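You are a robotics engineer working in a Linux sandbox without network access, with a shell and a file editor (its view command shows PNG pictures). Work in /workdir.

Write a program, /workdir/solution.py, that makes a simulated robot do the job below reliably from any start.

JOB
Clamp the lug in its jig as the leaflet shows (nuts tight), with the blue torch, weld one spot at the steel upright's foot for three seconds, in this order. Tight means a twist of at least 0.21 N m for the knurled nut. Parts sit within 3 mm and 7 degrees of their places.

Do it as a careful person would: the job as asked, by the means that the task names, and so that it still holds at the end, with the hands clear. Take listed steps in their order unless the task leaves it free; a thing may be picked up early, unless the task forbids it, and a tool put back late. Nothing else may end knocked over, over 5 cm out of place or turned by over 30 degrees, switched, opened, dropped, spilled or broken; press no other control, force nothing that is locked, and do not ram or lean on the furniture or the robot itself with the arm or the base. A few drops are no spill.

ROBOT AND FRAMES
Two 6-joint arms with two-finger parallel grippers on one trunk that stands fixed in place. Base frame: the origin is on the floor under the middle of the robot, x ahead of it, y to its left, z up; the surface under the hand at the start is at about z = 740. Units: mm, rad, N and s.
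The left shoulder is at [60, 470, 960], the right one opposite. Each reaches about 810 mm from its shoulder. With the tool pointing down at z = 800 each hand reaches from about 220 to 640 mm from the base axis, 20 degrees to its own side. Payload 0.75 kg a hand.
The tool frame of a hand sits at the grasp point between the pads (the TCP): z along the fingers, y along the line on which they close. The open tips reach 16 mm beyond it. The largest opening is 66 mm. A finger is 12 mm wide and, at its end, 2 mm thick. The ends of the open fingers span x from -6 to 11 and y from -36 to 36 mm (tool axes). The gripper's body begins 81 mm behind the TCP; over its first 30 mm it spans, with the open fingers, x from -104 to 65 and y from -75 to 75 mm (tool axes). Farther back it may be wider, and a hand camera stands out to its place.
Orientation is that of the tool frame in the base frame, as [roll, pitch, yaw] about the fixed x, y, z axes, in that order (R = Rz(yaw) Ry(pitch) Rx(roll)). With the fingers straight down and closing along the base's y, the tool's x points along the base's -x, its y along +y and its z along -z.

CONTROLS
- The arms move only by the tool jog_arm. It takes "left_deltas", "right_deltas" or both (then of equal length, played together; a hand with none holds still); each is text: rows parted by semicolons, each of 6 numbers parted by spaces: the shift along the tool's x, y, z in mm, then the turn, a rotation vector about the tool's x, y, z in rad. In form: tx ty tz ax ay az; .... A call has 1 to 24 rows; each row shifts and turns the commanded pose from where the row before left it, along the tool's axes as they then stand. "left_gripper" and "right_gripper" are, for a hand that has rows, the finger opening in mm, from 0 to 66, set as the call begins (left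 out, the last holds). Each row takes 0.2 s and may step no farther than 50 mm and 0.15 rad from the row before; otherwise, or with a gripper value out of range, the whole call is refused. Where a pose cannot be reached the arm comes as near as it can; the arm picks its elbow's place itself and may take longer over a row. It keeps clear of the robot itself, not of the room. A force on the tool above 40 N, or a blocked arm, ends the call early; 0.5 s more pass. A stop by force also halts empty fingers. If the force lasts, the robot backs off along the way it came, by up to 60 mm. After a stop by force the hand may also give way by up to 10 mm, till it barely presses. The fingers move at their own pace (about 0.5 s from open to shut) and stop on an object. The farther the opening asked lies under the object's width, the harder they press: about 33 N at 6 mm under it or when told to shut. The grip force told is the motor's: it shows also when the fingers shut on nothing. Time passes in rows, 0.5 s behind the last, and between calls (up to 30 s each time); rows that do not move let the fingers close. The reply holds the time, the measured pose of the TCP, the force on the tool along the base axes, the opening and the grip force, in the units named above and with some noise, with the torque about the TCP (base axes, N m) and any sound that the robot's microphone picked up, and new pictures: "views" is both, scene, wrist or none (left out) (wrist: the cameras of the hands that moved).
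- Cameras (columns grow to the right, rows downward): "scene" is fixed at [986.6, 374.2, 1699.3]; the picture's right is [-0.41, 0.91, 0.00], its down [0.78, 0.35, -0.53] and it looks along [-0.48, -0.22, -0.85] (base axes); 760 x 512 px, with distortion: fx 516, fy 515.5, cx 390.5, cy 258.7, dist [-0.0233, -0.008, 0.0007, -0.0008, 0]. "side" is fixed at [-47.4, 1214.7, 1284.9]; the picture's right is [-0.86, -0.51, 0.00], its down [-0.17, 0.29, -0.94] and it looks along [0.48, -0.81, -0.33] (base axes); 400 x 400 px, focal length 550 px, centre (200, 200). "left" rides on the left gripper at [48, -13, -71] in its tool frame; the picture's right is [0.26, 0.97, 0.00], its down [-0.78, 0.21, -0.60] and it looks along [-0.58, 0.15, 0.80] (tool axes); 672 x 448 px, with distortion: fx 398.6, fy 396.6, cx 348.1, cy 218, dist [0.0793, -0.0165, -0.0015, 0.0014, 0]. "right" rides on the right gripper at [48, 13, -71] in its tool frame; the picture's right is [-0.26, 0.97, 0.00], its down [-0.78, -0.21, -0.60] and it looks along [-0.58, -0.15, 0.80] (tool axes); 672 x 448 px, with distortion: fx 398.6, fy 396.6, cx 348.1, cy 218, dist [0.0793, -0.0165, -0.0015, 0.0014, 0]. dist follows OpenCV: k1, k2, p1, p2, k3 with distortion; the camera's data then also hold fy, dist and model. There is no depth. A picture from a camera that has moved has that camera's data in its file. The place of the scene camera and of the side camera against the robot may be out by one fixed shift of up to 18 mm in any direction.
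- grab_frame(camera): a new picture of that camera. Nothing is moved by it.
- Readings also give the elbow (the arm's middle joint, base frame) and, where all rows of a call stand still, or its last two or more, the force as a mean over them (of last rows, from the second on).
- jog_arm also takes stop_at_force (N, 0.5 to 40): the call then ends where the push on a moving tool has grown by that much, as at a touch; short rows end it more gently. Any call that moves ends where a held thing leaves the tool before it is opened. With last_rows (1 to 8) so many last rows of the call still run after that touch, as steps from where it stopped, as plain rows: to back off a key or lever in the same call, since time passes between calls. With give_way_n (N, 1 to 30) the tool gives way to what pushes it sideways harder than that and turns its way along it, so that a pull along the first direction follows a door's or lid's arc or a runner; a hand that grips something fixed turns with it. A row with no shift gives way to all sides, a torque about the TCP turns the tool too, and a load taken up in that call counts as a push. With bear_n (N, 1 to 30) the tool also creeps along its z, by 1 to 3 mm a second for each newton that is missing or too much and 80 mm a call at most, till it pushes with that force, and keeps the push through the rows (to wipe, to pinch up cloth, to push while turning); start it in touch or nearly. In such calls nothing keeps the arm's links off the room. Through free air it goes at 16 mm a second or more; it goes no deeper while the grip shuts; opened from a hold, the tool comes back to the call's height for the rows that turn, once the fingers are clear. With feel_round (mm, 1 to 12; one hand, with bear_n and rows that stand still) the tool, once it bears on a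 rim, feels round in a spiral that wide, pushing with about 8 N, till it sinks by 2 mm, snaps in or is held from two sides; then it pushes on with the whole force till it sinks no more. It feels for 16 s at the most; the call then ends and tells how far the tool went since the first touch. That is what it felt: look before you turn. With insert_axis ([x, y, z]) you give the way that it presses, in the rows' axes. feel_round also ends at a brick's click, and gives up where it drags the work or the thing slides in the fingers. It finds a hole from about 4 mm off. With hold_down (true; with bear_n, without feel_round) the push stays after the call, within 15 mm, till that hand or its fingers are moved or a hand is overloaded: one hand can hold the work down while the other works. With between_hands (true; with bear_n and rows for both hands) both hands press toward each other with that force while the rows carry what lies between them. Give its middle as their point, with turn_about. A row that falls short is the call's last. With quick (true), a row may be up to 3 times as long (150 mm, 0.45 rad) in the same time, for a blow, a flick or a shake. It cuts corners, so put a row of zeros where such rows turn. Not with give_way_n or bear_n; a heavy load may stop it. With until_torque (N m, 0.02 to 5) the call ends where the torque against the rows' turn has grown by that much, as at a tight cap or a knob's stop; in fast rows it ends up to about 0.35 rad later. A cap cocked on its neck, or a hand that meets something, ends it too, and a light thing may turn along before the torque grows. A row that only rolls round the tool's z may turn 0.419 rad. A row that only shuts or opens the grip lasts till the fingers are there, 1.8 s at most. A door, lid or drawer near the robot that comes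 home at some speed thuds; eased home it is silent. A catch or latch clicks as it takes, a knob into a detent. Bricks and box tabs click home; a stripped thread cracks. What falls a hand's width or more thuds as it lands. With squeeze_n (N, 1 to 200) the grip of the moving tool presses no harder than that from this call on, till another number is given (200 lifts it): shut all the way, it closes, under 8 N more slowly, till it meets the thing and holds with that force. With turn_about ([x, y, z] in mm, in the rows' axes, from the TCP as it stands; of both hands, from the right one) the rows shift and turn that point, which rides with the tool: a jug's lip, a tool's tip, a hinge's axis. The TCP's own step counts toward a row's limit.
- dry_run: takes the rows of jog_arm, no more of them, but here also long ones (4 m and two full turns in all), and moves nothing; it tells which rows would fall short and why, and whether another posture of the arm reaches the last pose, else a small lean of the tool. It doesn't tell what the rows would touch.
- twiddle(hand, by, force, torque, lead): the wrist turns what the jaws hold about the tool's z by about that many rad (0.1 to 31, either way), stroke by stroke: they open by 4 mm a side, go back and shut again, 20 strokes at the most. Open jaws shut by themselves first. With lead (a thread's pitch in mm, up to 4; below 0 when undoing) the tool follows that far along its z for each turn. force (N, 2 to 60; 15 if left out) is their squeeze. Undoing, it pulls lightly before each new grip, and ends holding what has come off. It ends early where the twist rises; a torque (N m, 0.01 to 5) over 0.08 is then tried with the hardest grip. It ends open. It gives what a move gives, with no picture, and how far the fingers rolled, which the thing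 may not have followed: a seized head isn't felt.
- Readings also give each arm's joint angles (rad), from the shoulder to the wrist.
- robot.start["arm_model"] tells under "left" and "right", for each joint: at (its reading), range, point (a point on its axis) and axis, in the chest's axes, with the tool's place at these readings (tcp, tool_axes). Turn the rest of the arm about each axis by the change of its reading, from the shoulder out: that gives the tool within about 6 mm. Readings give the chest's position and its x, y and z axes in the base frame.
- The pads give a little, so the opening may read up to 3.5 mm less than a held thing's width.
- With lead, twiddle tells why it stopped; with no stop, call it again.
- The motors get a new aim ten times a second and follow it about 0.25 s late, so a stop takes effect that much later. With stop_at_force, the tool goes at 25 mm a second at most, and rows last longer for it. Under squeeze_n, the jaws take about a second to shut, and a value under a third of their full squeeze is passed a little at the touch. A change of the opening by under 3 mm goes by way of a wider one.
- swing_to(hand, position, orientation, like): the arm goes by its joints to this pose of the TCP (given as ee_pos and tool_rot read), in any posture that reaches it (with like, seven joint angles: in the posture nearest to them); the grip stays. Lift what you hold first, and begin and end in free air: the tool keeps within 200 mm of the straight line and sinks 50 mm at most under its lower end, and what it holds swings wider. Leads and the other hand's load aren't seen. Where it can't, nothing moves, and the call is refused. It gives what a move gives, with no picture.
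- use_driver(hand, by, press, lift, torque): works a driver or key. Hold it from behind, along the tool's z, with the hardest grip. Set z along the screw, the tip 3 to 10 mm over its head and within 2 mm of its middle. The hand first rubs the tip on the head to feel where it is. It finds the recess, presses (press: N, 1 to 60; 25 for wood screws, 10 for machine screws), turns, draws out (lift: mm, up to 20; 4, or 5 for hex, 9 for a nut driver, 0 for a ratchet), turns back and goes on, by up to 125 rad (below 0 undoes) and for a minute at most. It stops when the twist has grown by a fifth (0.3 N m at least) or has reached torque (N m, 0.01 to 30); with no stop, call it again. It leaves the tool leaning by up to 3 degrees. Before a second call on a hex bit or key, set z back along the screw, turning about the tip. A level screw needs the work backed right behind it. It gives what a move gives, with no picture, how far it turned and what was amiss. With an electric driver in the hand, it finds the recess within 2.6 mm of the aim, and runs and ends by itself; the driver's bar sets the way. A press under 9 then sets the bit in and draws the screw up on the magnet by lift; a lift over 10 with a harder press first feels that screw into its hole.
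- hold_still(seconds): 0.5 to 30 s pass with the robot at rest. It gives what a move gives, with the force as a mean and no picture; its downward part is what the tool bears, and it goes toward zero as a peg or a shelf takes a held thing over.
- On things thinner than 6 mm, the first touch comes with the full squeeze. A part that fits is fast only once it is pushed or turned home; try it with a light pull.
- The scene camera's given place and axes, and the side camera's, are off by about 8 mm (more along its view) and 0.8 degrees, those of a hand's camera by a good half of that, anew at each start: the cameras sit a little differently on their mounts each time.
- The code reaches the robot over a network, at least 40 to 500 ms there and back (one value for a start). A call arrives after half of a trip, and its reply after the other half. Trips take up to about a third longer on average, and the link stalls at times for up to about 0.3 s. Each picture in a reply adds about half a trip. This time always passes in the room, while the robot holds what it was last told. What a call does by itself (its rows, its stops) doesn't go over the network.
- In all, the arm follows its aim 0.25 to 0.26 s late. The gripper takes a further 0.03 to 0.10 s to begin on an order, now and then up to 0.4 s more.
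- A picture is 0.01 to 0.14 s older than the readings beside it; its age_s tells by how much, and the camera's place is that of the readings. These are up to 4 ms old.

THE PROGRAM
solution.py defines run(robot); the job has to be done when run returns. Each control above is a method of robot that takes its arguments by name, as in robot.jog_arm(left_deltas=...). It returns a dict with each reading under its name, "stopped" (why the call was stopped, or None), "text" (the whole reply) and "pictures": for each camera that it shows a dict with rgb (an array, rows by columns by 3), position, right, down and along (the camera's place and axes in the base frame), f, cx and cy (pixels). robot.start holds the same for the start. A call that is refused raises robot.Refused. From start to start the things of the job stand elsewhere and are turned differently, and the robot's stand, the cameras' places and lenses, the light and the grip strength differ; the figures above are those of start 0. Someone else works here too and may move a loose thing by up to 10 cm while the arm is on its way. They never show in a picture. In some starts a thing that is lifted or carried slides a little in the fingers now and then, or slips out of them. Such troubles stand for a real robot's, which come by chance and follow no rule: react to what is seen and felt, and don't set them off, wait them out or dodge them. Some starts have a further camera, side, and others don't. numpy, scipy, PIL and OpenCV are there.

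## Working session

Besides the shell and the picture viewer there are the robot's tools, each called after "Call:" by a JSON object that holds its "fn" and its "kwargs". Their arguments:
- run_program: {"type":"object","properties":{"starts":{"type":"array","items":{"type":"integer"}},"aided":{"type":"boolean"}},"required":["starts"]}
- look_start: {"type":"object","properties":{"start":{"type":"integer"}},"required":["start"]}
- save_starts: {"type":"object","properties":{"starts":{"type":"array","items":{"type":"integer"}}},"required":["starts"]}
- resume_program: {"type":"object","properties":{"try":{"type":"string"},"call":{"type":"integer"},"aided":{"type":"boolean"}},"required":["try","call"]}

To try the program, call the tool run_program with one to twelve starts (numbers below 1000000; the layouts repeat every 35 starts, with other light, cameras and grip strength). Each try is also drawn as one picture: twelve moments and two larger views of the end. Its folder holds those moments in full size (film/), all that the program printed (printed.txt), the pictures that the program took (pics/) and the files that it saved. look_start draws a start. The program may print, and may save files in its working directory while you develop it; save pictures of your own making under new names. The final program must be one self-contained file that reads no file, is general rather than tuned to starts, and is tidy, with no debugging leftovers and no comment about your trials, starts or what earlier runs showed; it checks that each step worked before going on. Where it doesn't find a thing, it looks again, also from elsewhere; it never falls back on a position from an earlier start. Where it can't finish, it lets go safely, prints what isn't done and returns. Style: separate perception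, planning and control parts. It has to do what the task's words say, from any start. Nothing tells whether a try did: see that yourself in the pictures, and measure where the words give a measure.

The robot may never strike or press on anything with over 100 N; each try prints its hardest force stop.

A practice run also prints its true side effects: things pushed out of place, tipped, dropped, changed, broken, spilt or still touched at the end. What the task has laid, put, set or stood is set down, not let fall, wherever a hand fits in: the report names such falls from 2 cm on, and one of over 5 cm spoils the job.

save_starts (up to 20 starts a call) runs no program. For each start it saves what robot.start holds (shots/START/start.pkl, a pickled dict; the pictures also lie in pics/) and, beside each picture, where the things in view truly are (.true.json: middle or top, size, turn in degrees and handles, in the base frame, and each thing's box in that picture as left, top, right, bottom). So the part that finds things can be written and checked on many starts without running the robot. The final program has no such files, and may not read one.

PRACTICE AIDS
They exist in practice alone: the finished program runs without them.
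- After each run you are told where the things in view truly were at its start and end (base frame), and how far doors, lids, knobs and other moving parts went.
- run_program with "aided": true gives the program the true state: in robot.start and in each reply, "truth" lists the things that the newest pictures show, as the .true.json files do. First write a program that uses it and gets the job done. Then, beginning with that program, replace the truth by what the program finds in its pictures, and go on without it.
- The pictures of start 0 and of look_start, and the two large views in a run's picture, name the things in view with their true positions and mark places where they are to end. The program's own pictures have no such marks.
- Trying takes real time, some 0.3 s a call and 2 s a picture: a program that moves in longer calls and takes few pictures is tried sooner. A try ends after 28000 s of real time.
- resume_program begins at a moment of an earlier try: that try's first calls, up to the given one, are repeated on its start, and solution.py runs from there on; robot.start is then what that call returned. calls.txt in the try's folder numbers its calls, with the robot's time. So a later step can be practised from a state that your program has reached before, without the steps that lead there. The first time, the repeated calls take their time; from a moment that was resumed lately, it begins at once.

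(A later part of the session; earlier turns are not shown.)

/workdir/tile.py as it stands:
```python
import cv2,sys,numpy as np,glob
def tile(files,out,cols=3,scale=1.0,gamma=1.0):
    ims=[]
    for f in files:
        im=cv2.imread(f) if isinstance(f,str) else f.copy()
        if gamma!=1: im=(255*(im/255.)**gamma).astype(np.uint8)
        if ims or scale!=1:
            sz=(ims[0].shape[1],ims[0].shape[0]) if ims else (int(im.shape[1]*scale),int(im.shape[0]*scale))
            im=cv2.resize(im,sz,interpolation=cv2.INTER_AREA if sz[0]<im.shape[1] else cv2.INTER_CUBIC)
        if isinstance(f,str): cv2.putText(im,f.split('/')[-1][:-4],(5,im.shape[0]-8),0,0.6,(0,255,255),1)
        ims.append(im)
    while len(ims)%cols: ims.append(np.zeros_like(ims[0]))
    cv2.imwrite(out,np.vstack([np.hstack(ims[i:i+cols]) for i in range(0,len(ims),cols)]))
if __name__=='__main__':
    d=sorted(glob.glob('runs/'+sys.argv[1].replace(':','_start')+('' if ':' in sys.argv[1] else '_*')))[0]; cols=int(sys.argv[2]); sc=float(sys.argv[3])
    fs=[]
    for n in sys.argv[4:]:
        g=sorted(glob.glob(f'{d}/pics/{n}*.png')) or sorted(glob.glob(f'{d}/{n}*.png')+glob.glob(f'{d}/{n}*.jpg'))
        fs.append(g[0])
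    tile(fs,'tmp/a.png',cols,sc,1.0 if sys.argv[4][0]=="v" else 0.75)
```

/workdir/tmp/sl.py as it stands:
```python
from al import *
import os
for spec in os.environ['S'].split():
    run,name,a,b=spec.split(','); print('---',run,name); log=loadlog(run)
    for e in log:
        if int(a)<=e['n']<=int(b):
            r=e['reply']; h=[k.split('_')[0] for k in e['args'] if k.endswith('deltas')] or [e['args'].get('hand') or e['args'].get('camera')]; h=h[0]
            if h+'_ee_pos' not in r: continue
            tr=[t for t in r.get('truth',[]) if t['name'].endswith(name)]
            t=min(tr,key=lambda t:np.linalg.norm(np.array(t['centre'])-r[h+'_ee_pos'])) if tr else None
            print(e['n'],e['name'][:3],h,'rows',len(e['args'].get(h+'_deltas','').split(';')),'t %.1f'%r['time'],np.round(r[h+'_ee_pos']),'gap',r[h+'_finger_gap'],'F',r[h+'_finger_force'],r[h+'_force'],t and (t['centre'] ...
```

```bash
cd /workdir; W=150 ./pr 036:1158 678 1100 | grep -E "MOVE|TROUBLE|gripped|choose|SET|locate" | cut -c1-170| head -40; cat tmp/sp.py; cat exp/main.py
```

```text
679 TROUBLE the upright slipped out of the fingers
689 choose upright [95.93 402.15 90.23 24.54 6.03 -171.31] [0.48 159, 0.18 197, 0.24 168] [-6.6 -4.6 -2.5 -3.6 -4.2 -3.5 -4.2 -4.2 -2.7 -3.8 -4.2] TRU
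691 choose upright [203.82 414.84 98.89 6.11 -117.18 1.34] [0.85 189] [6.3 2.4 3.2 2.7 4.7 3. 1. 1.3 3.7 1.5] TRUE [83. 477. 45.] 8.0 0
697 choose upright [198.88 405.97 108.22 -160.05 -32.09 73.53] [0.19 239, 0.90 203, 0.18 191] [-6.5 -1.3 -1.9 -0.5 -2.5 -0.5 0.4 -3.6 -4.6 -1.8 -1.4] 
699 choose upright [81.74 477.95 15.2 0.6 -0.32 -172.04] [0.90 97] [3.4 0.6 4.9 0.8 1.4 3.3 2.9 1.3 0.2 3.1] TRUE [83. 477. 45.] 8.0 0
707 choose upright [82.27 476.78 17.82 0.16 -0.74 -172.05] [0.80 211, 0.75 163, 0.77 130] [8.4 8.4 6.2 3.4 0.4 0.7 0. 0.2 2.2 -0.1 -0.8] TRUE [83. 477
707 MOVE upright left [-123.77 87.9 7.4 -0. -0. -156.47] 4.8 pinch 0 head 5 lean 10 camz -0.2 -> head 24 lean 10 camz -0.2
710 locate upright [83.09 476.45 17. 0.12 -0.49 -171.8] moved [0.81 -0.33 -0.82 0.16 0.04 0.25] 0.63 67 0.63 67 TRUE [83. 477. 45.] 8.0 0
712 locate upright [84.34 476.96 15.68 0.09 -0.35 -171.88] moved [1.25 0.52 -1.32 0.09 0.02 -0.08] 0.82 121 0.82 121 TRUE [83. 477. 45.] 8.0 0
719 gripped 5.5 [-0.32 -0.75 -0.43 0.04 -0.11 0.24]
736 locate upright [-128.79 87.47 5.63 -0.07 0.13 -155.98] moved [-5.02 -0.44 -1.77 0.08 0.06 0.49] 0.70 129 0.70 129 TRUE [-129. 87. 36.] 24.0 0
736 MOVE upright right final 2.5 pinch 0 head 24 lean 20 camz 0.3 -> head -0 lean 20 camz 0.3
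740 locate upright [-130.21 85.78 5.73 -0.02 -0.09 -155.75] moved [-1.42 -1.69 0.1 -0.14 -0.07 0.23] 0.62 123 0.62 123 TRUE [-129. 87. 36.] 24.0 0
742 locate upright [-130.35 86.39 4.56 -0.24 -0.18 -155.59] moved [-0.14 0.61 -1.16 -0.1 0.14 0.16] 0.69 161 0.69 161 TRUE [-129. 87. 36.] 24.0 0
754 gripped 5.5 [-1.1 0.28 0.38 -0.12 0.01 -0.07]
797 SET upright True 0.78 298 [-0.08 -0.13 -0.29 -0.11 0.04 0.11]
798 MOVE gusset left [-65.88 252.68 7.4 0. 0. 127.24] 5.3 pinch 0 head 8 lean 27 camz 0.5 -> head -143 lean 28 camz 0.5
801 locate gusset [98.96 358.57 16.7 -0.11 0.31 -82.06] moved [-1.21 0.15 -0.54 0.17 -0.25 0.38] 0.74 58 0.77 409 TRUE [100. 359. 31.] -82.0 0
803 locate gusset [99.06 358.75 17.54 0.07 0.51 -81.71] moved [0.1 0.18 0.84 0.25 0.03 0.35] 0.67 87 0.70 480 TRUE [100. 359. 31.] -82.0 0
811 gripped 4.8 [-1.31 0.39 -0.82 0.11 -0.13 -0.22]
831 locate gusset [-68.46 252.89 7.68 0.24 -0.17 127.22] moved [-2.59 0.21 0.28 0.21 0.12 -0.02] 0.68 97 0.68 97 TRUE [-68. 253. 22.] 128.0 0
831 MOVE gusset left final 3.1 pinch 0 head 37 lean 49 camz 0.8 -> head -90 lean 49 camz 0.8
834 locate gusset [-68.45 252.85 7.02 0.02 -0.02 127.39] moved [0.01 -0.04 -0.66 -0.19 -0.11 0.17] 0.73 95 0.73 95 TRUE [-68. 253. 22.] 128.0 0
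836 locate gusset [-68.31 252.92 7.02 0.03 0.01 127.57] moved [0.14 0.07 0. -0.01 0.02 0.18] 0.77 140 0.77 140 TRUE [-68. 253. 22.] 128.0 0
841 gripped 4.8 [0.03 0.24 -0.63 0.12 0.11 -0.12]
1046 TROUBLE the gusset does not go down onto its place
1058 locate gusset [-1.15 95.39 7.31 -0.03 -0.08 6.36] moved [2.67 -2.4 -0.09 -0.03 -0.08 -0.36] 0.73 133 0.73 133 TRUE [-1. 95. 22.] 6.0 0
1067 choose gusset [-1.53 94.77 7.22 -0.22 0.27 6.43] [0.74 111, 0.80 115, 0.67 75] [6. 6. 3.4 1.1 -0.6 0.5 -0.6 -0.6 -1.6 -1.7 -1.4] TRUE [-1. 95. 22
1067 MOVE gusset left final 3.3 pinch 0 head -84 lean 49 camz 0.8 -> head -90 lean 49 camz 0.8
1071 locate gusset [-1.41 95.15 7.38 -0.23 0.32 6.33] moved [0.11 0.37 0.16 -0.01 0.05 -0.1] 0.68 94 0.68 94 TRUE [-1. 95. 22.] 6.0 0
1073 locate gusset [-1.03 95.24 7.11 -0.23 0.06 6.4] moved [0.39 0.1 -0.27 0.01 -0.26 0.07] 0.74 138 0.74 138 TRUE [-1. 95. 22.] 6.0 0
1081 gripped 4.8 [0.11 -0. -0. -0. -0.2 0.28]
from al import *
import re,os; from al import _U
import al; al.QUIET[0]=1
for run,n0,n1,kind in eval(os.environ['C']):
    log=loadlog(run); job=state(run,n0); th=job.at_work; b=job.bench; b.things=b.besides(th); th.kind=globals()[kind.upper()]
    tr=[t for e in log if n0<e['n']<n1 for t in e['reply'].get('truth',[]) if t['name'].endswith(kind) and t['tilt']>5][-1]; c=np.array(tr['centre'])-job.jig_at
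    ns=[int(l.split()[0]) for l in open(rundir(run)+'/printed.txt') if re.match(r"\d+ choose %s .*\['[^,]*'\] "%kind,l) and n0<int(l.split()[0])<n1]
    print('--',run,c,tr['yaw'],tr['tilt']); k=0
    for n in ns:
        v=view_at(run,n,job,log); vis=v.shows(v.project(c[None]),v.depths(c[None]))[0]
        if vis and k<4:
            k+=1; t=time.time(); s=b.spot(v,[th],True); print(n,v.project(c[None])[0].round(),'d %.0f'%np.linalg.norm(v.camera[:3,3]-c),'share %.2f'%s,(th.middle-c).round(),'tilt %.0f'%np.degrees(np.arccos(th.place[2,2])),'%.0fs'%(time.time()-t))

def begin(r):
    global JIG_AT
    if STATE: job=restore(STATE); JIG_AT=job.jig_at
    else:
        job=Job(r); to=[t for t in r.start.get('truth',[]) if t['name']=='blue torch']; job.done=[]
        JIG_AT=job.jig_at=np.array([round((to[0]['centre'][0]-465)/50)*50+445,round(to[0]['centre'][1],-1)+280,740]) if to else None
        job.survey(); checkpoint('survey',job)
    if 'trouble' in STATE_NAME:
        job.free_hands(); job.find_again(job.at_work); checkpoint('recovered',job)
    return job
def do(job,ks):
    for k in ks:
        if k not in job.done:
            name,step=job.steps()[k]; job.persist(step); job.done.append(k); checkpoint('step%d'%k,job)
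def body(job):
    do(job,range(13)); job.free_hands(); print('ALL DONE')
def run(robot):
    global STATE,STATE_NAME
    _,N0,STATE_NAME,STATE=min(STATES+[(0,0,'',None)],key=lambda s:abs(s[0]-robot.start['time']))
    r=Rec(robot,N0)
    try: body(begin(r))
    except Exception: traceback.print_exc(file=sys.stdout)
    finally: r.save(); print('\n'*1500+' '*600)
```

```bash
cd /workdir; S="036:1158,upright,668,682 036:1138,upright,644,657" python3 - < tmp/sl.py; W=170 ./pr 036:1158 660 680 | cut -c1-170
```

```text
--- 036:1158 upright
669 jog left rows 3 t 1323.7 [576. 447. 845.] gap 20.4 F 0.0 [-1.9, -0.2, 1.9] ([579.0, 447.0, 785.0], 8.0, 0) 
670 jog left rows 6 t 1325.5 [578. 448. 841.] gap 20.4 F 0.1 [-2.3, -0.4, 0.5] ([579.0, 447.0, 785.0], 8.0, 0) 
671 jog left rows 6 t 1327.2 [580. 448. 828.] gap 20.4 F 0.0 [-3.2, 0.5, 2.5] ([579.0, 447.0, 785.0], 8.0, 0) 
672 jog left rows 4 t 1328.6 [582. 448. 827.] gap 20.4 F 0.0 [-0.7, 0.8, 2.1] ([579.0, 447.0, 785.0], 8.0, 0) 
673 jog left rows 4 t 1330.0 [583. 448. 828.] gap 20.4 F 0.1 [-7.5, 0.5, 0.9] ([579.0, 447.0, 785.0], 8.0, 0) 
674 jog left rows 5 t 1331.6 [580. 447. 824.] gap 20.4 F 0.1 [0.7, 0.3, 0.5] ([579.0, 447.0, 785.0], 8.0, 0) 
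675 jog left rows 4 t 1333.0 [581. 447. 826.] gap 20.4 F 0.0 [2.5, -0.7, -2.1] ([579.0, 447.0, 785.0], 8.0, 0) 
676 jog left rows 2 t 1334.2 [581. 447. 827.] gap 5.5 F 27.5 [-3.5, 0.0, 0.2] ([579.0, 447.0, 786.0], 8.0, 0) 
677 jog left rows 9 t 1336.5 [580. 448. 844.] gap 5.5 F 27.7 [1.5, 0.3, -4.5] ([576.0, 448.0, 803.0], 8.0, 1) 
678 jog left rows 18 t 1338.5 [573. 385. 905.] gap 0.0 F 20.2 [3.7, 0.7, 1.5] ([578.0, 447.0, 785.0], 8.0, 0) stopped in row 7 (le
679 swi left rows 1 t 1339.2 [574. 386. 906.] gap 0.0 F 20.7 [-5.4, 1.1, -1.1] ([578.0, 447.0, 785.0], 8.0, 0) 
680 swi left rows 1 t 1340.0 [574. 386. 906.] gap 0.0 F 20.8 [-4.0, 0.8, -0.5] ([578.0, 447.0, 785.0], 8.0, 0) 
681 jog left rows 13 t 1343.2 [310. 470. 973.] gap 0.0 F 20.1 [5.1, -0.3, 1.1] ([578.0, 447.0, 785.0], 8.0, 0) 
682 swi right rows 1 t 1344.0 [ 310. -471.  973.] gap 65.9 F 0.0 [-3.0, -0.5, -1.2] ([578.0, 447.0, 785.0], 8.0, 0) 
--- 036:1138 upright
644 jog left rows 5 t 1386.2 [611. 450. 836.] gap 19.7 F 0.0 [-4.7, 0.6, 2.0] ([634.0, 427.0, 785.0], -21.0, 0) 
645 jog left rows 8 t 1388.5 [616. 447. 832.] gap 19.7 F 0.0 [-5.1, 0.1, 3.2] ([634.0, 427.0, 785.0], -21.0, 0) 
646 jog left rows 6 t 1390.3 [624. 444. 824.] gap 19.7 F 0.0 [-4.8, -0.1, 4.1] ([634.0, 427.0, 785.0], -21.0, 0) 
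647 jog left rows 5 t 1392.0 [628. 442. 821.] gap 19.7 F 0.0 [-5.9, -0.6, 2.5] ([634.0, 427.0, 785.0], -21.0, 0) 
648 jog left rows 3 t 1393.3 [625. 441. 820.] gap 19.7 F 0.0 [5.2, 0.9, -3.2] ([634.0, 427.0, 785.0], -21.0, 0) 
649 jog left rows 4 t 1394.8 [628. 442. 823.] gap 19.7 F 0.1 [1.6, 0.4, -1.1] ([634.0, 427.0, 785.0], -21.0, 0) 
650 jog left rows 3 t 1396.1 [627. 444. 822.] gap 19.7 F 0.1 [4.9, 0.0, -3.5] ([634.0, 427.0, 785.0], -21.0, 0) 
651 jog left rows 2 t 1397.4 [627. 444. 822.] gap 5.8 F 21.4 [4.7, -0.5, -0.6] ([634.0, 428.0, 785.0], -21.0, 1) 
652 jog left rows 9 t 1399.9 [625. 444. 840.] gap 5.8 F 21.3 [0.2, 0.5, -5.2] ([632.0, 429.0, 803.0], -20.0, 1) 
653 jog left rows 24 t 1402.3 [631. 413. 944.] gap 0.0 F 15.9 [3.9, 0.3, 0.1] ([614.0, 397.0, 778.0], -30.0, 57) stopped in row 9 (le
654 swi left rows 1 t 1403.2 [631. 414. 943.] gap 0.0 F 16.6 [-4.5, 1.1, -1.6] ([614.0, 397.0, 778.0], -30.0, 57) 
655 swi left rows 1 t 1404.1 [631. 414. 943.] gap 0.0 F 16.9 [-3.2, -1.0, -0.2] ([614.0, 397.0, 778.0], -30.0, 57) 
656 jog left rows 16 t 1408.0 [312. 468. 973.] gap 0.0 F 16.3 [0.7, 0.1, 2.0] ([614.0, 397.0, 778.0], -30.0, 57) 
657 swi right rows 1 t 1408.9 [ 310. -471.  975.] gap 66.0 F 0.1 [-3.8, -0.8, -2.2] ([614.0, 397.0, 778.0], -30.0, 57) 
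663 MOVE upright left [-97.7 117.62 7.4 0. 0. 30.27] 4.7 pinch 0 head 6 lean 10 camz -0.2 -> head 30 lean 10 camz -0.2
666 locate upright [85.65 478.01 12.98 0.53 0.13 7.46] moved [2.69 -2.11 -4.01 0.82 0.39 -0.65] 0.83 65 0.93 214 TRUE [84. 477. 45.] 8.0 0
668 locate upright [83.32 477.14 17.16 -0. 0.45 7.78] moved [-2.33 -0.86 4.18 -0.55 0.28 0.31] 0.79 133 0.86 401 TRUE [84. 477. 45.] 8.0 0
676 gripped 5.5 [0.58 0.57 0. -0.2 -0.01 0.1]
== checkpoint taken call 677 t=1398
678 STOP left stopped in row 7 (left hand): the held thing left the tool; the commanded pose is now the measured one []
679 TROUBLE the upright slipped out of the fingers
== checkpoint trouble call 679 t=1400
```

```bash
cd /workdir; S="034:1094,upright,190,203 034:1102,gusset,481,490 034:1102,gusset,316,326" python3 - < tmp/sl.py; grep -h STOP runs/034_start1094/printed.txt runs/034_start1102/printed.txt | cut -c1-200; diff <(grep -A8 "def settle" runs/034_start1094/solution.py) <(grep -A8 "def settle" src/h_arm.py); cat src/e_model.py
```

```text
--- 034:1094 upright
190 jog left rows 5 t 343.3 [418. 258. 777.] gap 25.3 F 0.0 [-0.5, 0.5, 2.2] ([438.0, 286.0, 743.0], -52.0, 90) 
191 jog left rows 8 t 345.5 [423. 258. 771.] gap 25.3 F 0.0 [-4.1, 1.6, 1.6] ([438.0, 286.0, 743.0], -52.0, 90) 
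192 jog left rows 4 t 346.9 [423. 258. 771.] gap 25.3 F 0.1 [5.0, -2.8, -3.5] ([438.0, 286.0, 743.0], -52.0, 90) 
193 jog left rows 4 t 348.3 [423. 258. 771.] gap 25.3 F 0.0 [5.2, -3.2, -2.5] ([438.0, 286.0, 743.0], -52.0, 90) 
194 jog left rows 4 t 349.8 [419. 258. 771.] gap 25.3 F 0.1 [1.1, -1.0, -2.2] ([438.0, 286.0, 743.0], -52.0, 90) 
195 jog left rows 6 t 351.6 [423. 256. 763.] gap 25.7 F 0.7 [-5.0, 2.9, 8.7] ([440.0, 285.0, 743.0], -52.0, 90) 
196 jog left rows 9 t 354.0 [424. 255. 763.] gap 26.0 F 2.3 [-6.7, 3.2, 18.2] ([442.0, 284.0, 743.0], -51.0, 90) 
197 jog left rows 9 t 356.4 [426. 255. 763.] gap 26.2 F 2.4 [-10.0, 3.9, 24.3] ([443.0, 284.0, 743.0], -51.0, 90) 
198 jog left rows 10 t 359.1 [426. 255. 762.] gap 26.2 F 2.5 [-8.0, 0.8, 32.8] ([443.0, 284.0, 743.0], -51.0, 90) 
199 jog left rows 10 t 361.7 [426. 255. 762.] gap 25.8 F 1.6 [-8.6, 2.9, 34.2] ([443.0, 284.0, 743.0], -51.0, 90) 
200 jog left rows 10 t 364.3 [426. 254. 762.] gap 25.8 F 1.6 [-6.6, 1.6, 38.5] ([443.0, 284.0, 743.0], -51.0, 90) 
201 jog left rows 10 t 365.9 [426. 254. 763.] gap 25.7 F 0.0 [-1.3, 0.6, 5.1] ([444.0, 284.0, 743.0], -51.0, 90) stopped in row 5 (le
202 swi left rows 1 t 366.8 [426. 254. 763.] gap 25.8 F 1.1 [-5.5, 1.7, 21.5] ([444.0, 284.0, 743.0], -51.0, 90) 
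203 swi left rows 1 t 367.6 [427. 254. 763.] gap 25.8 F 1.6 [-6.4, 1.4, 23.5] ([444.0, 284.0, 743.0], -51.0, 90) 
--- 034:1102 gusset
481 jog left rows 4 t 1278.3 [380. 370. 772.] gap 44.1 F 0.1 [-3.2, -0.9, 2.2] ([380.0, 345.0, 743.0], -4.0, 90) 
482 jog left rows 7 t 1280.4 [383. 368. 766.] gap 44.1 F 0.0 [-2.7, 1.2, 2.5] ([380.0, 345.0, 743.0], -4.0, 90) 
483 jog left rows 6 t 1282.3 [386. 363. 757.] gap 44.1 F 0.2 [-2.2, 0.5, 3.3] ([380.0, 345.0, 743.0], -4.0, 90) 
484 jog left rows 5 t 1284.0 [387. 363. 756.] gap 44.3 F 0.8 [-7.8, 6.3, 12.6] ([380.0, 345.0, 743.0], -4.0, 90) 
485 jog left rows 4 t 1285.5 [387. 363. 756.] gap 44.5 F 1.5 [-10.9, 9.5, 18.6] ([380.0, 345.0, 743.0], -4.0, 90) 
486 jog left rows 4 t 1287.0 [387. 363. 756.] gap 44.8 F 2.2 [-14.7, 12.0, 26.1] ([380.0, 345.0, 743.0], -4.0, 90) 
487 jog left rows 4 t 1288.4 [387. 363. 756.] gap 44.8 F 2.9 [-16.1, 13.5, 28.3] ([380.0, 345.0, 743.0], -4.0, 90) 
488 jog left rows 4 t 1290.2 [387. 363. 756.] gap 45.2 F 0.0 [-3.4, 2.9, 6.2] ([380.0, 345.0, 743.0], -4.0, 90) stopped in row 4 (le
489 swi left rows 1 t 1291.2 [388. 363. 756.] gap 46.0 F 3.0 [-9.7, 9.7, 15.9] ([380.0, 345.0, 743.0], -4.0, 90) 
490 swi left rows 1 t 1292.1 [387. 363. 756.] gap 46.0 F 2.0 [-10.4, 10.1, 15.0] ([380.0, 345.0, 743.0], -4.0, 90) 
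--- 034:1102 gusset
316 jog left rows 7 t 764.7 [546. 392. 810.] gap 21.1 F 2.0 [-3.0, -1.5, 10.5] ([546.0, 383.0, 771.0], -68.0, 12) 
317 jog left rows 7 t 766.8 [546. 393. 810.] gap 21.1 F 2.3 [1.5, -1.7, 12.7] ([546.0, 384.0, 771.0], -68.0, 12) 
318 jog left rows 7 t 768.9 [545. 394. 810.] gap 21.1 F 2.6 [-0.3, -1.0, 12.0] ([546.0, 384.0, 771.0], -68.0, 10) 
319 jog left rows 6 t 770.8 [545. 394. 809.] gap 21.3 F 2.4 [-0.6, -1.9, 15.9] ([545.0, 384.0, 771.0], -68.0, 9) 
320 jog left rows 7 t 772.9 [549. 385. 806.] gap 21.7 F 4.3 [1.5, -2.6, 22.4] ([547.0, 380.0, 771.0], -68.0, 26) 
321 jog left rows 20 t 777.6 [551. 383. 804.] gap 22.4 F 6.1 [1.3, -4.6, 28.1] ([548.0, 379.0, 770.0], -67.0, 32) 
322 jog left rows 20 t 782.3 [550. 383. 804.] gap 23.0 F 8.0 [0.5, -6.3, 32.1] ([547.0, 379.0, 770.0], -67.0, 31) 
323 jog left rows 19 t 786.8 [550. 384. 803.] gap 23.6 F 9.4 [5.0, -8.9, 37.9] ([547.0, 379.0, 770.0], -67.0, 32) 
324 jog left rows 18 t 789.3 [533. 399. 779.] gap 22.0 F 0.1 [-0.7, -2.7, 25.5] ([540.0, 396.0, 771.0], -67.0, 2) stopped in row 10 (l
325 swi left rows 1 t 790.3 [535. 402. 779.] gap 21.1 F 0.1 [6.7, -8.2, 23.9] ([540.0, 397.0, 771.0], -68.0, 0) 
326 swi left rows 1 t 791.2 [534. 402. 779.] gap 20.7 F 0.1 [1.9, -9.7, 24.4] ([540.0, 398.0, 771.0], -68.0, 0) 
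201 STOP left stopped in row 5 (left hand): the force on the tool passed its limit at 40 N (the readings are from after the stop); the commanded pose is now the measured one []
232 STOP left stopped in row 7 (left hand): the force on the tool passed its limit at 40 N (the readings are from after the stop); the commanded pose is now the measured one []
324 STOP left stopped in row 10 (left hand): the force on the tool passed its limit at 41 N (the readings are from after the stop); the commanded pose is now the measured one []
488 STOP left stopped in row 4 (left hand): the force on the tool passed its limit at 43 N (the readings are from after the stop); the commanded pose is now the measured one []
517 STOP left stopped in row 4 (left hand): the force on the tool passed its limit at 40 N (the readings are from after the stop); the commanded pose is now the measured one []
1a2
>         """Creep up on a tool pose till the fingertips are there, or bear on something."""
3c4
<             if apart(self.tool @ pose(PAD), tool @ pose(PAD))[0] < within * leniency:
---
>             if apart(self.tool @ pose(PAD), tool @ pose(PAD))[0] < within * leniency or self.force[2] > 12:
9d9
< 

# ======================================================================================
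# Perception: where an arm truly is
# ======================================================================================

class Chain:
    """An arm's kinematics, for one posture or an array of them.

    The joints are: the waist's bearing, the upper arm's lean from the vertical, the elbow's bend,
    the forearm's roll, the wrist's bend and the tool's roll.
    """

    LOW = np.array([-2.0, -0.6, 0.30, -2.3, 0.22, -3.0])
    HIGH = np.array([2.0, 1.44, 2.6, 2.3, 2.15, 3.0])
    LEAN = 1.40  # the upper arm leans no farther; what it lacks to HIGH is made up by canting the hand
    OUTERMOST = np.array([(0, 75, -81), (0, -75, -81), (65, 0, -81), (-104, 0, -110), (0, 0, -200)], float)
    TRUNK_X = 192.0  # the robot keeps these points of its hands ahead of this

    def __init__(self, model, chest):
        points = np.array([model["point"][k] for k in (1, 3, 5)] + [model["tcp"]])
        self.shoulder = points[0] + np.round(chest)
        self.links = np.linalg.norm(np.diff(points, axis=0), axis=1)

    def forward(self, q):
        forearm = turns(2, q[..., 0]) @ turns(1, q[..., 1] + q[..., 2])
        parts = (turns(2, q[..., 0]) @ turns(1, q[..., 1]), forearm,
                 forearm @ turns(2, q[..., 3]) @ turns(1, q[..., 4]) @ turns(2, q[..., 5]))
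        T = np.zeros(q.shape[:-1] + (4, 4))
        T[..., :3, :3], T[..., 3, 3] = parts[2], 1
        T[..., :3, 3] = self.shoulder + sum(R[..., 2] * length for R, length in zip(parts, self.links))
        return T

    def joints(self, T):
        """The posture for a tool pose; for one out of reach the elbow comes out nearly straight."""
        upper, fore, hand = self.links
        x, y, z = np.moveaxis(T[..., :3, 3] - T[..., :3, 2] * hand - self.shoulder, -1, 0)
        waist = np.arctan2(y, x)
        elbow = np.arccos(np.clip((x * x + y * y + z * z - upper ** 2 - fore ** 2) / (2 * upper * fore), -1, 0.99))
        lean = np.arctan2(np.hypot(x, y), z) - np.arctan2(fore * np.sin(elbow), upper + fore * np.cos(elbow))
        M = np.swapaxes(turns(2, waist) @ turns(1, lean + elbow), -1, -2) @ T[..., :3, :3]
        return np.stack([waist, lean, elbow, np.arctan2(M[..., 1, 2], M[..., 0, 2]),
                         np.arccos(M[..., 2, 2].clip(-1, 1)), np.arctan2(M[..., 2, 1], -M[..., 2, 0])], -1)

    def elbow(self, q):
        return self.shoulder + (turns(2, q[..., 0]) @ turns(1, q[..., 1]))[..., 2] * self.links[0]

    def margin(self, q):
        """How far (rad) a posture is from the nearest limit; the hand's room before the trunk counts as one."""
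        x, _, z = np.moveaxis(apply_each(self.forward(q), self.OUTERMOST), -1, 0)
        room = (x - self.TRUNK_X + (z - 850).clip(0, 20)).min(-1)
        return np.minimum(np.minimum(q - self.LOW, self.HIGH - q).min(-1), room / 100)


def mismatch(A, B):
    """The shift and the turn, along the base's axes, that lead from poses A to poses B."""
    spin = Rotation.from_matrix(B[..., :3, :3] @ np.swapaxes(A[..., :3, :3], -1, -2)).as_rotvec()
    return np.concatenate([B[..., :3, 3] - A[..., :3, 3], spin], -1)


def nudged(T, step):
    return pose(T[:3, 3] + step[:3], Rotation.from_rotvec(step[3:]).as_matrix() @ T[:3, :3])


class Calibration:
    """Learns from sightings of the jig where the tool is at given readings.

    Its terms are the joints' offsets, the sag of shoulder and elbow, a shift and a turn of the base, and a shift
    of the tool. What they leave unexplained is spread smoothly over nearby postures.
    """

    PRIOR = np.r_[np.radians([1.5, 1.0, 1.2, 3.0, 1.8, 2.2, 0.3, 0.3]), 11, 11, 0.7, 2, 0.5, 0.5, 0.7]
    REST = spread(0.7, 0.2)
    SMOOTH = np.array([0.6, 0.4, 0.6, 0.8, 0.7, 1.5])
    MEMORY = 60

    def __init__(self, chain):
        self.chain, self.terms, self.sightings = chain, np.zeros(len(self.PRIOR)), []
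        self.origin = np.array([450.0, 0.0, 740.0])  # the world's origin in the base frame, until the jig is found

    def _base(self, terms):
        return rz(terms[11]) @ pose(terms[8:11] - self.origin)

    def _offsets(self, q, terms):
        sag = np.zeros_like(q)
        sag[..., 1], sag[..., 2] = terms[6] * np.sin(q[..., 1]), terms[7] * np.sin(q[..., 1] + q[..., 2])
        return terms[:6] + sag

    def _model(self, q, terms):
        return self._base(terms) @ self.chain.forward(q + self._offsets(q, terms)) @ pose(terms[12:])

    def _slopes(self, q):
        now = self._model(q, self.terms)
        return np.stack([mismatch(now, self._model(q, self.terms + d)).ravel() * 100
                         for d in np.diag(self.PRIOR) / 100], -1)

    def _kinship(self, a, b):
        near = np.exp(-0.5 * (((a[:, None] - b[None]) / self.SMOOTH) ** 2).sum(-1))
        return np.kron(near, np.diag(self.REST ** 2))

    def add(self, q, tool, covariance):
        self.sightings.append((q, tool, 4 * covariance + np.diag(spread(0.15, 0.04) ** 2)))
        if len(self.sightings) > self.MEMORY:
            distances = [np.abs((s[0] - q) / self.SMOOTH).sum() for s in self.sightings[:-1]]
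            del self.sightings[int(np.argmin(distances))]
        self.postures, tools, noises = map(np.array, zip(*self.sightings))
        rest = self._kinship(self.postures, self.postures) + block_diag(*noises)
        for _ in range(2):
            self.slopes = self._slopes(self.postures)
            self.factor = cho_factor(self.slopes @ self.slopes.T + rest)
            misses = mismatch(self._model(self.postures, self.terms), tools).ravel()
            self.pull = cho_solve(self.factor, misses + self.slopes @ (self.terms / self.PRIOR))
            self.terms = self.PRIOR * (self.slopes.T @ self.pull)

    def _rest(self, q):
        return self._kinship(q[None], self.postures) @ self.pull if self.sightings else np.zeros(6)

    def tool(self, q):
        return nudged(self._model(q, self.terms), self._rest(q))

    def limbs(self, q):
        """The tool's poses and the elbow's places for an array of postures."""
        return self._model(q, self.terms), apply(self._base(self.terms), self.chain.elbow(q + self.terms[:6]))

    def doubt(self, q):
        """How far (mm, degrees) the tool may be from where it is thought to be."""
        slopes = self._slopes(q)
        covariance = slopes @ slopes.T + np.diag(self.REST ** 2)
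        if self.sightings:
            link = slopes @ self.slopes.T + self._kinship(q[None], self.postures)
            covariance -= link @ cho_solve(self.factor, link.T)
        doubts = np.sqrt(np.diag(covariance))
        return doubts[:3].max(), np.degrees(doubts[3:].max())

    def rough_joints(self, tools):
        """The readings for tool poses, within a millimetre or two, and their margins."""
        true = self.chain.joints(inv(self._base(self.terms)) @ tools @ pose(-self.terms[12:]))
        q = true - self._offsets(true - self.terms[:6], self.terms)
        return q, np.minimum(self.chain.margin(q), true[..., 2] - Chain.LOW[2])

    def joints(self, tool):
        """The readings for one tool pose. At the end of its reach the hand is canted about the fingertips."""
        tool = nudged(tool, -self._rest(self.rough_joints(tool)[0]))
        pivot, cants = pose(apply(tool, PAD)) @ rz(bearing(tool[:3, 1])), np.linspace(-8, 8, 65)
        postures = self.rough_joints(pivot @ ry(cants) @ inv(pivot) @ tool)[0]
        return postures[np.argmin(postures[:, 1].clip(Chain.LEAN) + 0.003 * abs(cants))]

    def margin(self, *tools):
        return np.min([self.rough_joints(tool)[1] for tool in tools], 0)
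```

```bash
cd /workdir; for f in $(grep -l "pinch None" runs/*/printed.txt); do echo $f; grep -A8 "pinch None" $f | grep -E "MOVE|gripped|locate" | sed 's/  */ /g' | cut -c1-170 | head -6; done | head -40; grep -h "slipped out" runs/0{2[5-9],3[0-3],3[5-6]}*/printed.txt | sed 's/^[0-9]* //' | sort | uniq -c; grep -l "checkpoint step5" runs/0{2[5-9],3[0-3],3[5-6]}*/printed.txt | wc -l; cat dbg/rec.py | head -90
```

```text
runs/030_start16/printed.txt
197 MOVE clamp left [ 71.27 136.16 0. 0. 0. 121.56] 2.5 pinch None head -10 lean 41 camz 0.7 -> head -78 lean 41 camz 0.7
201 locate clamp [ 149.53 117.77 -0.17 0.34 -0.12 -169.58] moved [-3.54 0.98 -0.51 -0.06 -0.11 0.24] 0.97 195 0.97 195 TRUE [150. 118. 6.] -170.0 0
203 locate clamp [ 149.74 118.5 -0.08 0.51 0. -169.53] moved [ 0.19 0.74 0.14 0.13 -0.02 0.04] 0.94 257 0.94 257 TRUE [150. 118. 6.] -170.0 0
210 gripped 21.6 [-0.51 0.67 -0.71 0.07 -0.18 0.08]
221 locate clamp [ 71.13 134.67 1.45 -0.16 0.28 118.77] moved [-0.14 -1.49 1.45 -0.27 -0. -2.8 ] 0.25 259 0.25 259 TRUE [ 72. 134. 6.] 100.0 0
runs/030_start32/printed.txt
481 MOVE clamp left [ 31.31 116.9 0. 0. 0. 44.01] 6.4 pinch None head -15 lean 55 camz -0.8 -> head 4 lean 55 camz -0.8
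483 locate clamp [141.95 100.03 -0.67 -0.09 -0.12 25.28] moved [0. 0. 0. 0. 0. 0.] 0.00 0 0.00 0 TRUE [140. 100. 6.] 25.0 0
497 MOVE clamp left [ 40.87 110.83 0. 0. 0. -21.46] 5.0 pinch None head -15 lean 42 camz 0.7 -> head -61 lean 41 camz 0.7
501 locate clamp [140.12 100.18 -0.24 -0.66 -0.6 25.28] moved [ 0.25 0.44 -0.34 -0.06 0.05 -0.2 ] 0.95 196 0.95 196 TRUE [140. 100. 6.] 25.0 0
503 locate clamp [139.98 100.47 0.22 -0.44 -0.6 25.32] moved [-0.07 0.29 0.35 0.28 -0.03 0.07] 0.95 247 0.95 247 TRUE [140. 100. 6.] 25.0 0
513 gripped 21.6 [-2.49 2.32 0.75 2.69 -0.34 2.16]
runs/035_start1136/printed.txt
179 MOVE clamp left [ 58.78 180.44 0. -0. -0. -141.3 ] 2.6 pinch None head -10 lean 41 camz 0.7 -> head 19 lean 41 camz 0.7
182 locate clamp [ 149.98 117.05 0.41 0.55 -0.55 -169.65] moved [-2.97 1.23 1.23 -0.24 -0.24 0.01] 0.94 192 0.94 192 TRUE [150. 118. 6.] -170.0 0
184 locate clamp [ 149.58 118.23 -0.06 0.99 -0.97 -169.52] moved [-0.41 1.21 -0.49 -0.08 -0.15 0.11] 0.93 257 0.93 257 TRUE [150. 118. 6.] -170.0 0
191 gripped 21.6 [-0.55 -0.44 0.63 0.05 -0.03 -0.71]
200 locate clamp [ 59.14 178.91 0.75 0.2 0.03 -143.78] moved [ 0.36 -1.53 0.75 0.07 -0.13 -2.48] 0.27 264 0.27 264 TRUE [ 59. 180. 6.] -161.0 0
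runs/035_start1152/printed.txt
178 MOVE clamp left [ 55.78 166.16 0. 0. 0. 53.48] 5.8 pinch None head -15 lean 41 camz 0.7 -> head 13 lean 41 camz 0.7
181 locate clamp [140.09 99.83 -0.6 -0.26 -0.28 25.17] moved [-1.57 0. 0.12 -0.13 -0.21 -0.13] 0.94 195 0.94 195 TRUE [140. 100. 6.] 25.0 0
183 locate clamp [140.05 99.9 0.07 -0.31 -0.41 25.22] moved [ 0.08 0.07 0.43 0.13 -0.13 0.07] 0.95 254 0.95 254 TRUE [140. 100. 6.] 25.0 0
193 gripped 21.6 [-1.69 2.54 0.06 1.91 -0.19 2.04]
202 locate clamp [ 65.28 171.05 0.85 -0.1 -0.23 50.54] moved [ 9.5 4.89 0.85 0.02 -0.24 -2.94] 0.21 247 0.21 247 TRUE [ 67. 170. 6.] 14.0 0
      1    raise Trouble(f"the {thing.kind.name} slipped out of the fingers")
      1 <run_path>.Trouble: the upright slipped out of the fingers
      3 TROUBLE the clamp slipped out of the fingers
      5 TROUBLE the nut slipped out of the fingers
     16 TROUBLE the plate slipped out of the fingers
      8 TROUBLE the upright slipped out of the fingers
42
import sys, pickle, time, base64, zlib, traceback
np.set_printoptions(precision=2, suppress=True, linewidth=170)
class Rec:
    def __init__(s, robot, n0=0):
        s.r = robot; s.log = []; s.start = robot.start; s.Refused = robot.Refused; s.n = n0; s.wait = 0; s.pics = 0; s.t0 = time.time(); s.add('start', {}, robot.start)
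        global REC; REC = s
    def add(s, n, k, r):
        r = dict(r); r['pictures'] = {c: {a: b for a, b in p.items() if a != 'rgb'} for c, p in r.get('pictures', {}).items()}
        s.pics += len(r['pictures'])
        s.log.append(dict(name=n, args=k, reply=r, n=s.n))
    def __getattr__(s, n):
        def f(**k):
            if time.time() - s.t0 > LIMIT: raise RuntimeError('real time limit')
            t = time.time(); r = getattr(s.r, n)(**k); s.wait += time.time() - t; s.n += 1; s.add(n, k, r); s.last = r
            return r
        return f
    def save(s):
        pickle.dump(s.log, open('log.pkl', 'wb'))
        print(f'calls {s.n} pics {s.pics} wait {s.wait:.0f} total {time.time()-s.t0:.0f}')
class _P(pickle.Pickler):
    def persistent_id(s, o):
        if isinstance(o, Rec): return 'REC'
        if isinstance(o, (Shape, Kind, type)):
            for k, v in globals().items():
                if v is o and (isinstance(o, (Shape, Kind)) or o.__module__ == Shape.__module__): return k
class _U(pickle.Unpickler):
    def persistent_load(s, k): return globals().get(k)
def checkpoint(name, state):
    _P(open(f'state_{REC.n:04d}_{name}.pkl', 'wb')).dump(state); print(f'== checkpoint {name} call {REC.n} t={time.time()-REC.t0:.0f}')
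def restore(blob):
    import io
    job = _U(io.BytesIO(zlib.decompress(base64.b64decode(blob)))).load()
    for t in job.bench.things + [a.held for a in job.arms if a.held] + [job.at_work] * bool(job.at_work): t.kind = globals()[t.kind.name.upper()]; t.shape = t.kind.shape
    return job
def six(T):
    s = to_step(T); return np.r_[s[:3], np.degrees(s[3:])]
def deg(s): return np.r_[s[:3], np.degrees(s[3:])]
def show(fit, label):
    if not REC: return
    for i, view in enumerate(fit.views):
        im = (255 * (view.rgb[:, :, ::-1] / 255.) ** 0.75).astype(np.uint8).copy()
        for t in fit.traces:
            if t.view is not view or not len(t.local): continue
            for p, f in zip(view.project(apply(t.body.frame.world, t.local)), t.match(1.0)[1]):
                x, y = int(round(p[0])), int(round(p[1]))
                if 0 <= x < im.shape[1] and 0 <= y < im.shape[0]: im[y, x] = (0, 255, 0) if f > 0.5 else (255, 0, 255)
        cv2.imwrite(f'v{REC.n:04d}{"abc"[i]}_{label}.png', im)
def truth(name):
    for e in REC.log[::-1]:
        out = [(t['centre'], t.get('yaw'), t.get('tilt')) for t in e['reply'].get('truth', []) if name in t['name']]
        if out: return out
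LIMIT = 5100; REC = None; JIG_AT = None
QUIET = [0]
def note(*a):
    if QUIET[0]: return
    print(REC.n if REC else '', *[str(x).replace('  ', ' ').replace('  ', ' ') if isinstance(x, np.ndarray) else x for x in a])
def describe(T):
    return 'head %.0f lean %.0f camz %.1f' % (bearing(T[:3, 2]) if T[2, 2] > -.999 else bearing(-T[:3, 0]), np.degrees(np.arccos(np.clip(-T[2, 2], -1, 1))), T[2, 0])
def versus(thing):
    if not REC: return ''
    tr = [t for e in REC.log[-2:] for t in e['reply'].get('truth', []) if t['name'].endswith(thing.kind.name)]
    if not tr or JIG_AT is None: return ''
    t = min(tr, key=lambda t: np.linalg.norm(np.array(t['centre']) - JIG_AT - thing.place[:3, 3]))
    return 'TRUE %s %s %s' % (np.array(t['centre']) - JIG_AT, t.get('yaw'), t.get('tilt'))
def ypr(T): return Rotation.from_matrix(T[:3, :3]).as_euler('ZYX', degrees=True).round()
def told_mount(hand):
    """Where the readings take a hand's camera to be in the tool frame."""
    side = 1 if hand == "left" else -1
    along = unit([-0.577, 0.153 * side, 0.802])
    right = unit(np.cross(along, [0, 0, 1]))
    return pose([48, -12.8 * side, -70.5], np.c_[right, np.cross(along, right), along])
```

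```bash
cd /workdir; for f in $(grep -l "TROUBLE the upright slipped" runs/0{1[5-9],2*,3[0-3],3[5-6]}*/printed.txt); do echo "$f $(grep -c DROP $f) $(grep -c 'checkpoint step5' $f)"; grep -E -B12 "TROUBLE the upright slipped" $f | grep -E "MOVE|gripped|STOP|slipped" | sed 's/  */ /g' | cut -c1-130 | head -8; done; grep -l "MOVE upright" runs/0{2*,3[0-3],3[5-6]}*/printed.txt | wc -l
```

```text
runs/021_start10/printed.txt 0 0
89 MOVE upright left final 3.2 pinch 0 head -27 lean 49 camz 0.8 -> head -0 lean 49 camz 0.8
101 gripped 5.6 [-0.1 0.12 -0.71 0.04 0.34 -0.22]
111 TROUBLE the upright slipped out of the fingers
runs/028_start10/printed.txt 0 0
147 MOVE upright left final 8.0 pinch 2 head -85 lean 41 camz -0.7 -> head -101 lean 64 camz 0.8
161 gripped 15.2 [-0.18 0.25 0.34 0.03 -0.11 -0.2 ]
163 STOP left stopped in row 8 (left hand): the held thing left the tool; the commanded pose is now the measured one []
164 TROUBLE the upright slipped out of the fingers
188 MOVE upright left final 8.6 pinch 2 head -73 lean 28 camz 0.5 -> head -101 lean 64 camz -0.8
202 gripped 15.0 [-1.1 0.04 0.69 -0.07 -0.06 -0.14]
203 STOP left stopped in row 4 (left hand): the held thing left the tool; the commanded pose is now the measured one []
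204 TROUBLE the upright slipped out of the fingers
runs/033_start1062/printed.txt 0 1
740 MOVE upright left final 2.9 pinch 0 head 23 lean 49 camz 0.8 -> head -0 lean 49 camz 0.8
751 gripped 5.5 [ 0.43 0.63 -0.01 -0.1 0.16 0.35]
752 TROUBLE the upright slipped out of the fingers
runs/036_start1138/printed.txt 0 0
637 MOVE upright left final 3.3 pinch 0 head -21 lean 49 camz 0.8 -> head -0 lean 49 camz 0.8
651 gripped 5.8 [-0.83 0.69 0.38 0.05 -0.3 -0.05]
653 STOP left stopped in row 9 (left hand): the held thing left the tool; the commanded pose is now the measured one []
654 TROUBLE the upright slipped out of the fingers
runs/036_start1158/printed.txt 0 1
663 MOVE upright left [-97.7 117.62 7.4 0. 0. 30.27] 4.7 pinch 0 head 6 lean 10 camz -0.2 -> head 30 lean 10 camz -0.2
676 gripped 5.5 [ 0.58 0.57 0. -0.2 -0.01 0.1 ]
678 STOP left stopped in row 7 (left hand): the held thing left the tool; the commanded pose is now the measured one []
679 TROUBLE the upright slipped out of the fingers
52
```

```bash
cd /workdir; cp -r src src_bak_036; cat sub.py al.py | head -80; cat start0/pics/000_scene.json; cat tmp/plan.py
```

```text
def sub(p,*pairs):
    p='/workdir/src/'+[f for f in __import__('os').listdir('/workdir/src') if f.startswith(p+'_')][0] if len(p)==1 else p
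    s=open(p).read()
    for a,b in zip(pairs[::2],pairs[1::2]):
        assert s.count(a)==1,(s.count(a),a)
        s=s.replace(a,b)
    open(p,'w').write(s)
from dev import *
from viz import *
from tile import tile
import time
for _f in sorted(glob.glob('/workdir/src/[a-z]_*.py'))+['/workdir/dbg/rec.py']: exec(compile(open(_f).read(),_f,'exec'))
def pic(p):
    p=dict(p); p['rgb']=cv2.imread(p['file'])[:,:,::-1]; return p
def start(s): return pickle.load(open(f'/workdir/shots/{s}/start.pkl','rb'))
def things(s):
    out={}
    for f in sorted(glob.glob(f'/workdir/shots/{s}/pics/*.true.json')):
        for t in json.load(open(f))['things']: out[t['name'],tuple(t['centre'])]=t
    return list(out.values())
_s=start(0); CAL={h:Calibration(Chain(_s['arm_model'][h],_s['chest position'])) for h in('left','right')}
def state(run,n): 
    return _U(open(glob.glob(rundir(run)+f'/state_{n:04d}_*')[0],'rb')).load()
exec('def adjust'+open('/workdir/ba.py').read().split('def adjust')[1])

class FakeArm:
    def __init__(s,h,origin):
        s.hand=h; s.chain=CAL[h].chain; s.calibration=Calibration(s.chain); s.calibration.origin=np.array(origin,float); s.mount=told_mount(h); s.wanted=np.zeros(6); s.q=s.wanted=rest_posture(s); s.held=None; s.gap=66
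def fake(n):
    th=things(n); to=[t for t in th if t['name']=='blue torch'][0]; J=np.array([to['centre'][0]-20,round(to['centre'][1],-1)+280,740]); b=Bench()
    for t in th:
        k={'slotted plate':BOARD,'strap clamp':CLAMP,'knurled nut':NUT,'blue torch':TORCH}.get(t['name'])
        if k:
            T=shift(*(np.array(t['centre'])-J)[:2])@rz(t['yaw'])@{BOARD:shift(0,50),TORCH:rz(180)@shift(-45)}.get(k,np.eye(4)); f=Frame(T); b.things+=[Thing(m,f,l) for m,l in SETS[k]]
    b.surveyed=True
    return b,Planner(b,[FakeArm(h,J) for h in('left','right')]),J
def view_at(run,n,job=None,log=None):
    log=log or loadlog(run)
    if job is None:
        fs=sorted(glob.glob(rundir(run)+'/state_*')); f=[f for f in fs if int(f.split('state_')[1][:4])>=n]; job=_U(open((f or fs[-1:])[0],'rb')).load()
    e=[e for e in log if e['n']==n and e['reply']['pictures']][0]; (h,p),=e['reply']['pictures'].items(); p=pic(p); arm=job.arms[h=='right']
    arm.q=arm.chain.joints(camera_pose(p)@inv(told_mount(h))); v=View(p,Frame(arm.tool),arm.mount)
    gap=[x['reply'][h+'_finger_gap'] for x in log if x['n']<=n and h+'_finger_gap' in x['reply']][-1]
    mask_hand(v,arm.tool,gap,FINGER_HULLS); return v
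{"position": [986.6, 374.2, 1699.3], "right": [-0.4095, 0.9123, 0.0], "down": [0.775, 0.3479, -0.5276], "along": [-0.4813, -0.2161, -0.8495], "f": 516.0, "cx": 390.5, "cy": 258.7, "fy": 515.5, "dist": [-0.0233, -0.008, 0.0007, -0.0008, 0], "model": "radial", "age_s": 0.11}from al import *
import os
for n in eval(os.environ.get('N','range(35)')):
    b,P,J=fake(n); t0=time.time(); out=[]
    for kind,seat in LEAFLET:
        try:
            for att in range(4):
                m=P.next_move(b.loose(kind),seat,0); T=m.goal@m.grasp; h=''
                if m.final:
                    m.arm.held=m.thing; h='' if P.viewpoint(P.arms[m.arm is P.arms[0]],m.arm,[T,shift(z=kind.entry+25)@T,backed(T,35)],Thing(kind,Frame(shift(z=kind.entry)@m.goal))) is not None else '?'; m.arm.held=None
                out.append('%s%s%s%.0f%s:%.2f%s%s'%(kind.name[0],kind.pinches.index(m.pinch) or '' if m.pinch else '',m.arm.hand[0].upper(),np.degrees(np.arccos(np.clip(-T[2,2],-1,1))),'f' if T[2,0]>0.01 else '',min(.99,m.arm.calibration.margin(T,m.thing.place@m.grasp)),h,' ' if m.final else ">" if m.pinch else "~")); m.thing.rest_at(m.goal)
                if m.final: b.fixed.append(m.thing); break
            if kind is NUT: a,g=P.strokes(m.thing,0); out.append('(%s%.0f/%d) '%(a.hand[0].upper(),np.degrees(np.arccos(np.clip(-g[0][2,2],-1,1))),6*len(g)-6))
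        except Trouble as e: out.append('FAIL-'+kind.name+' ')
    try: m,s=P.weld(b.loose(TORCH)[0]); out.append('w%.2f'%m.cost)
    except Trouble: out.append('FAIL-weld')
    print(n,J[:2],''.join(out).replace(':0.',':'),'%.0fs'%(time.time()-t0),flush=True)
```

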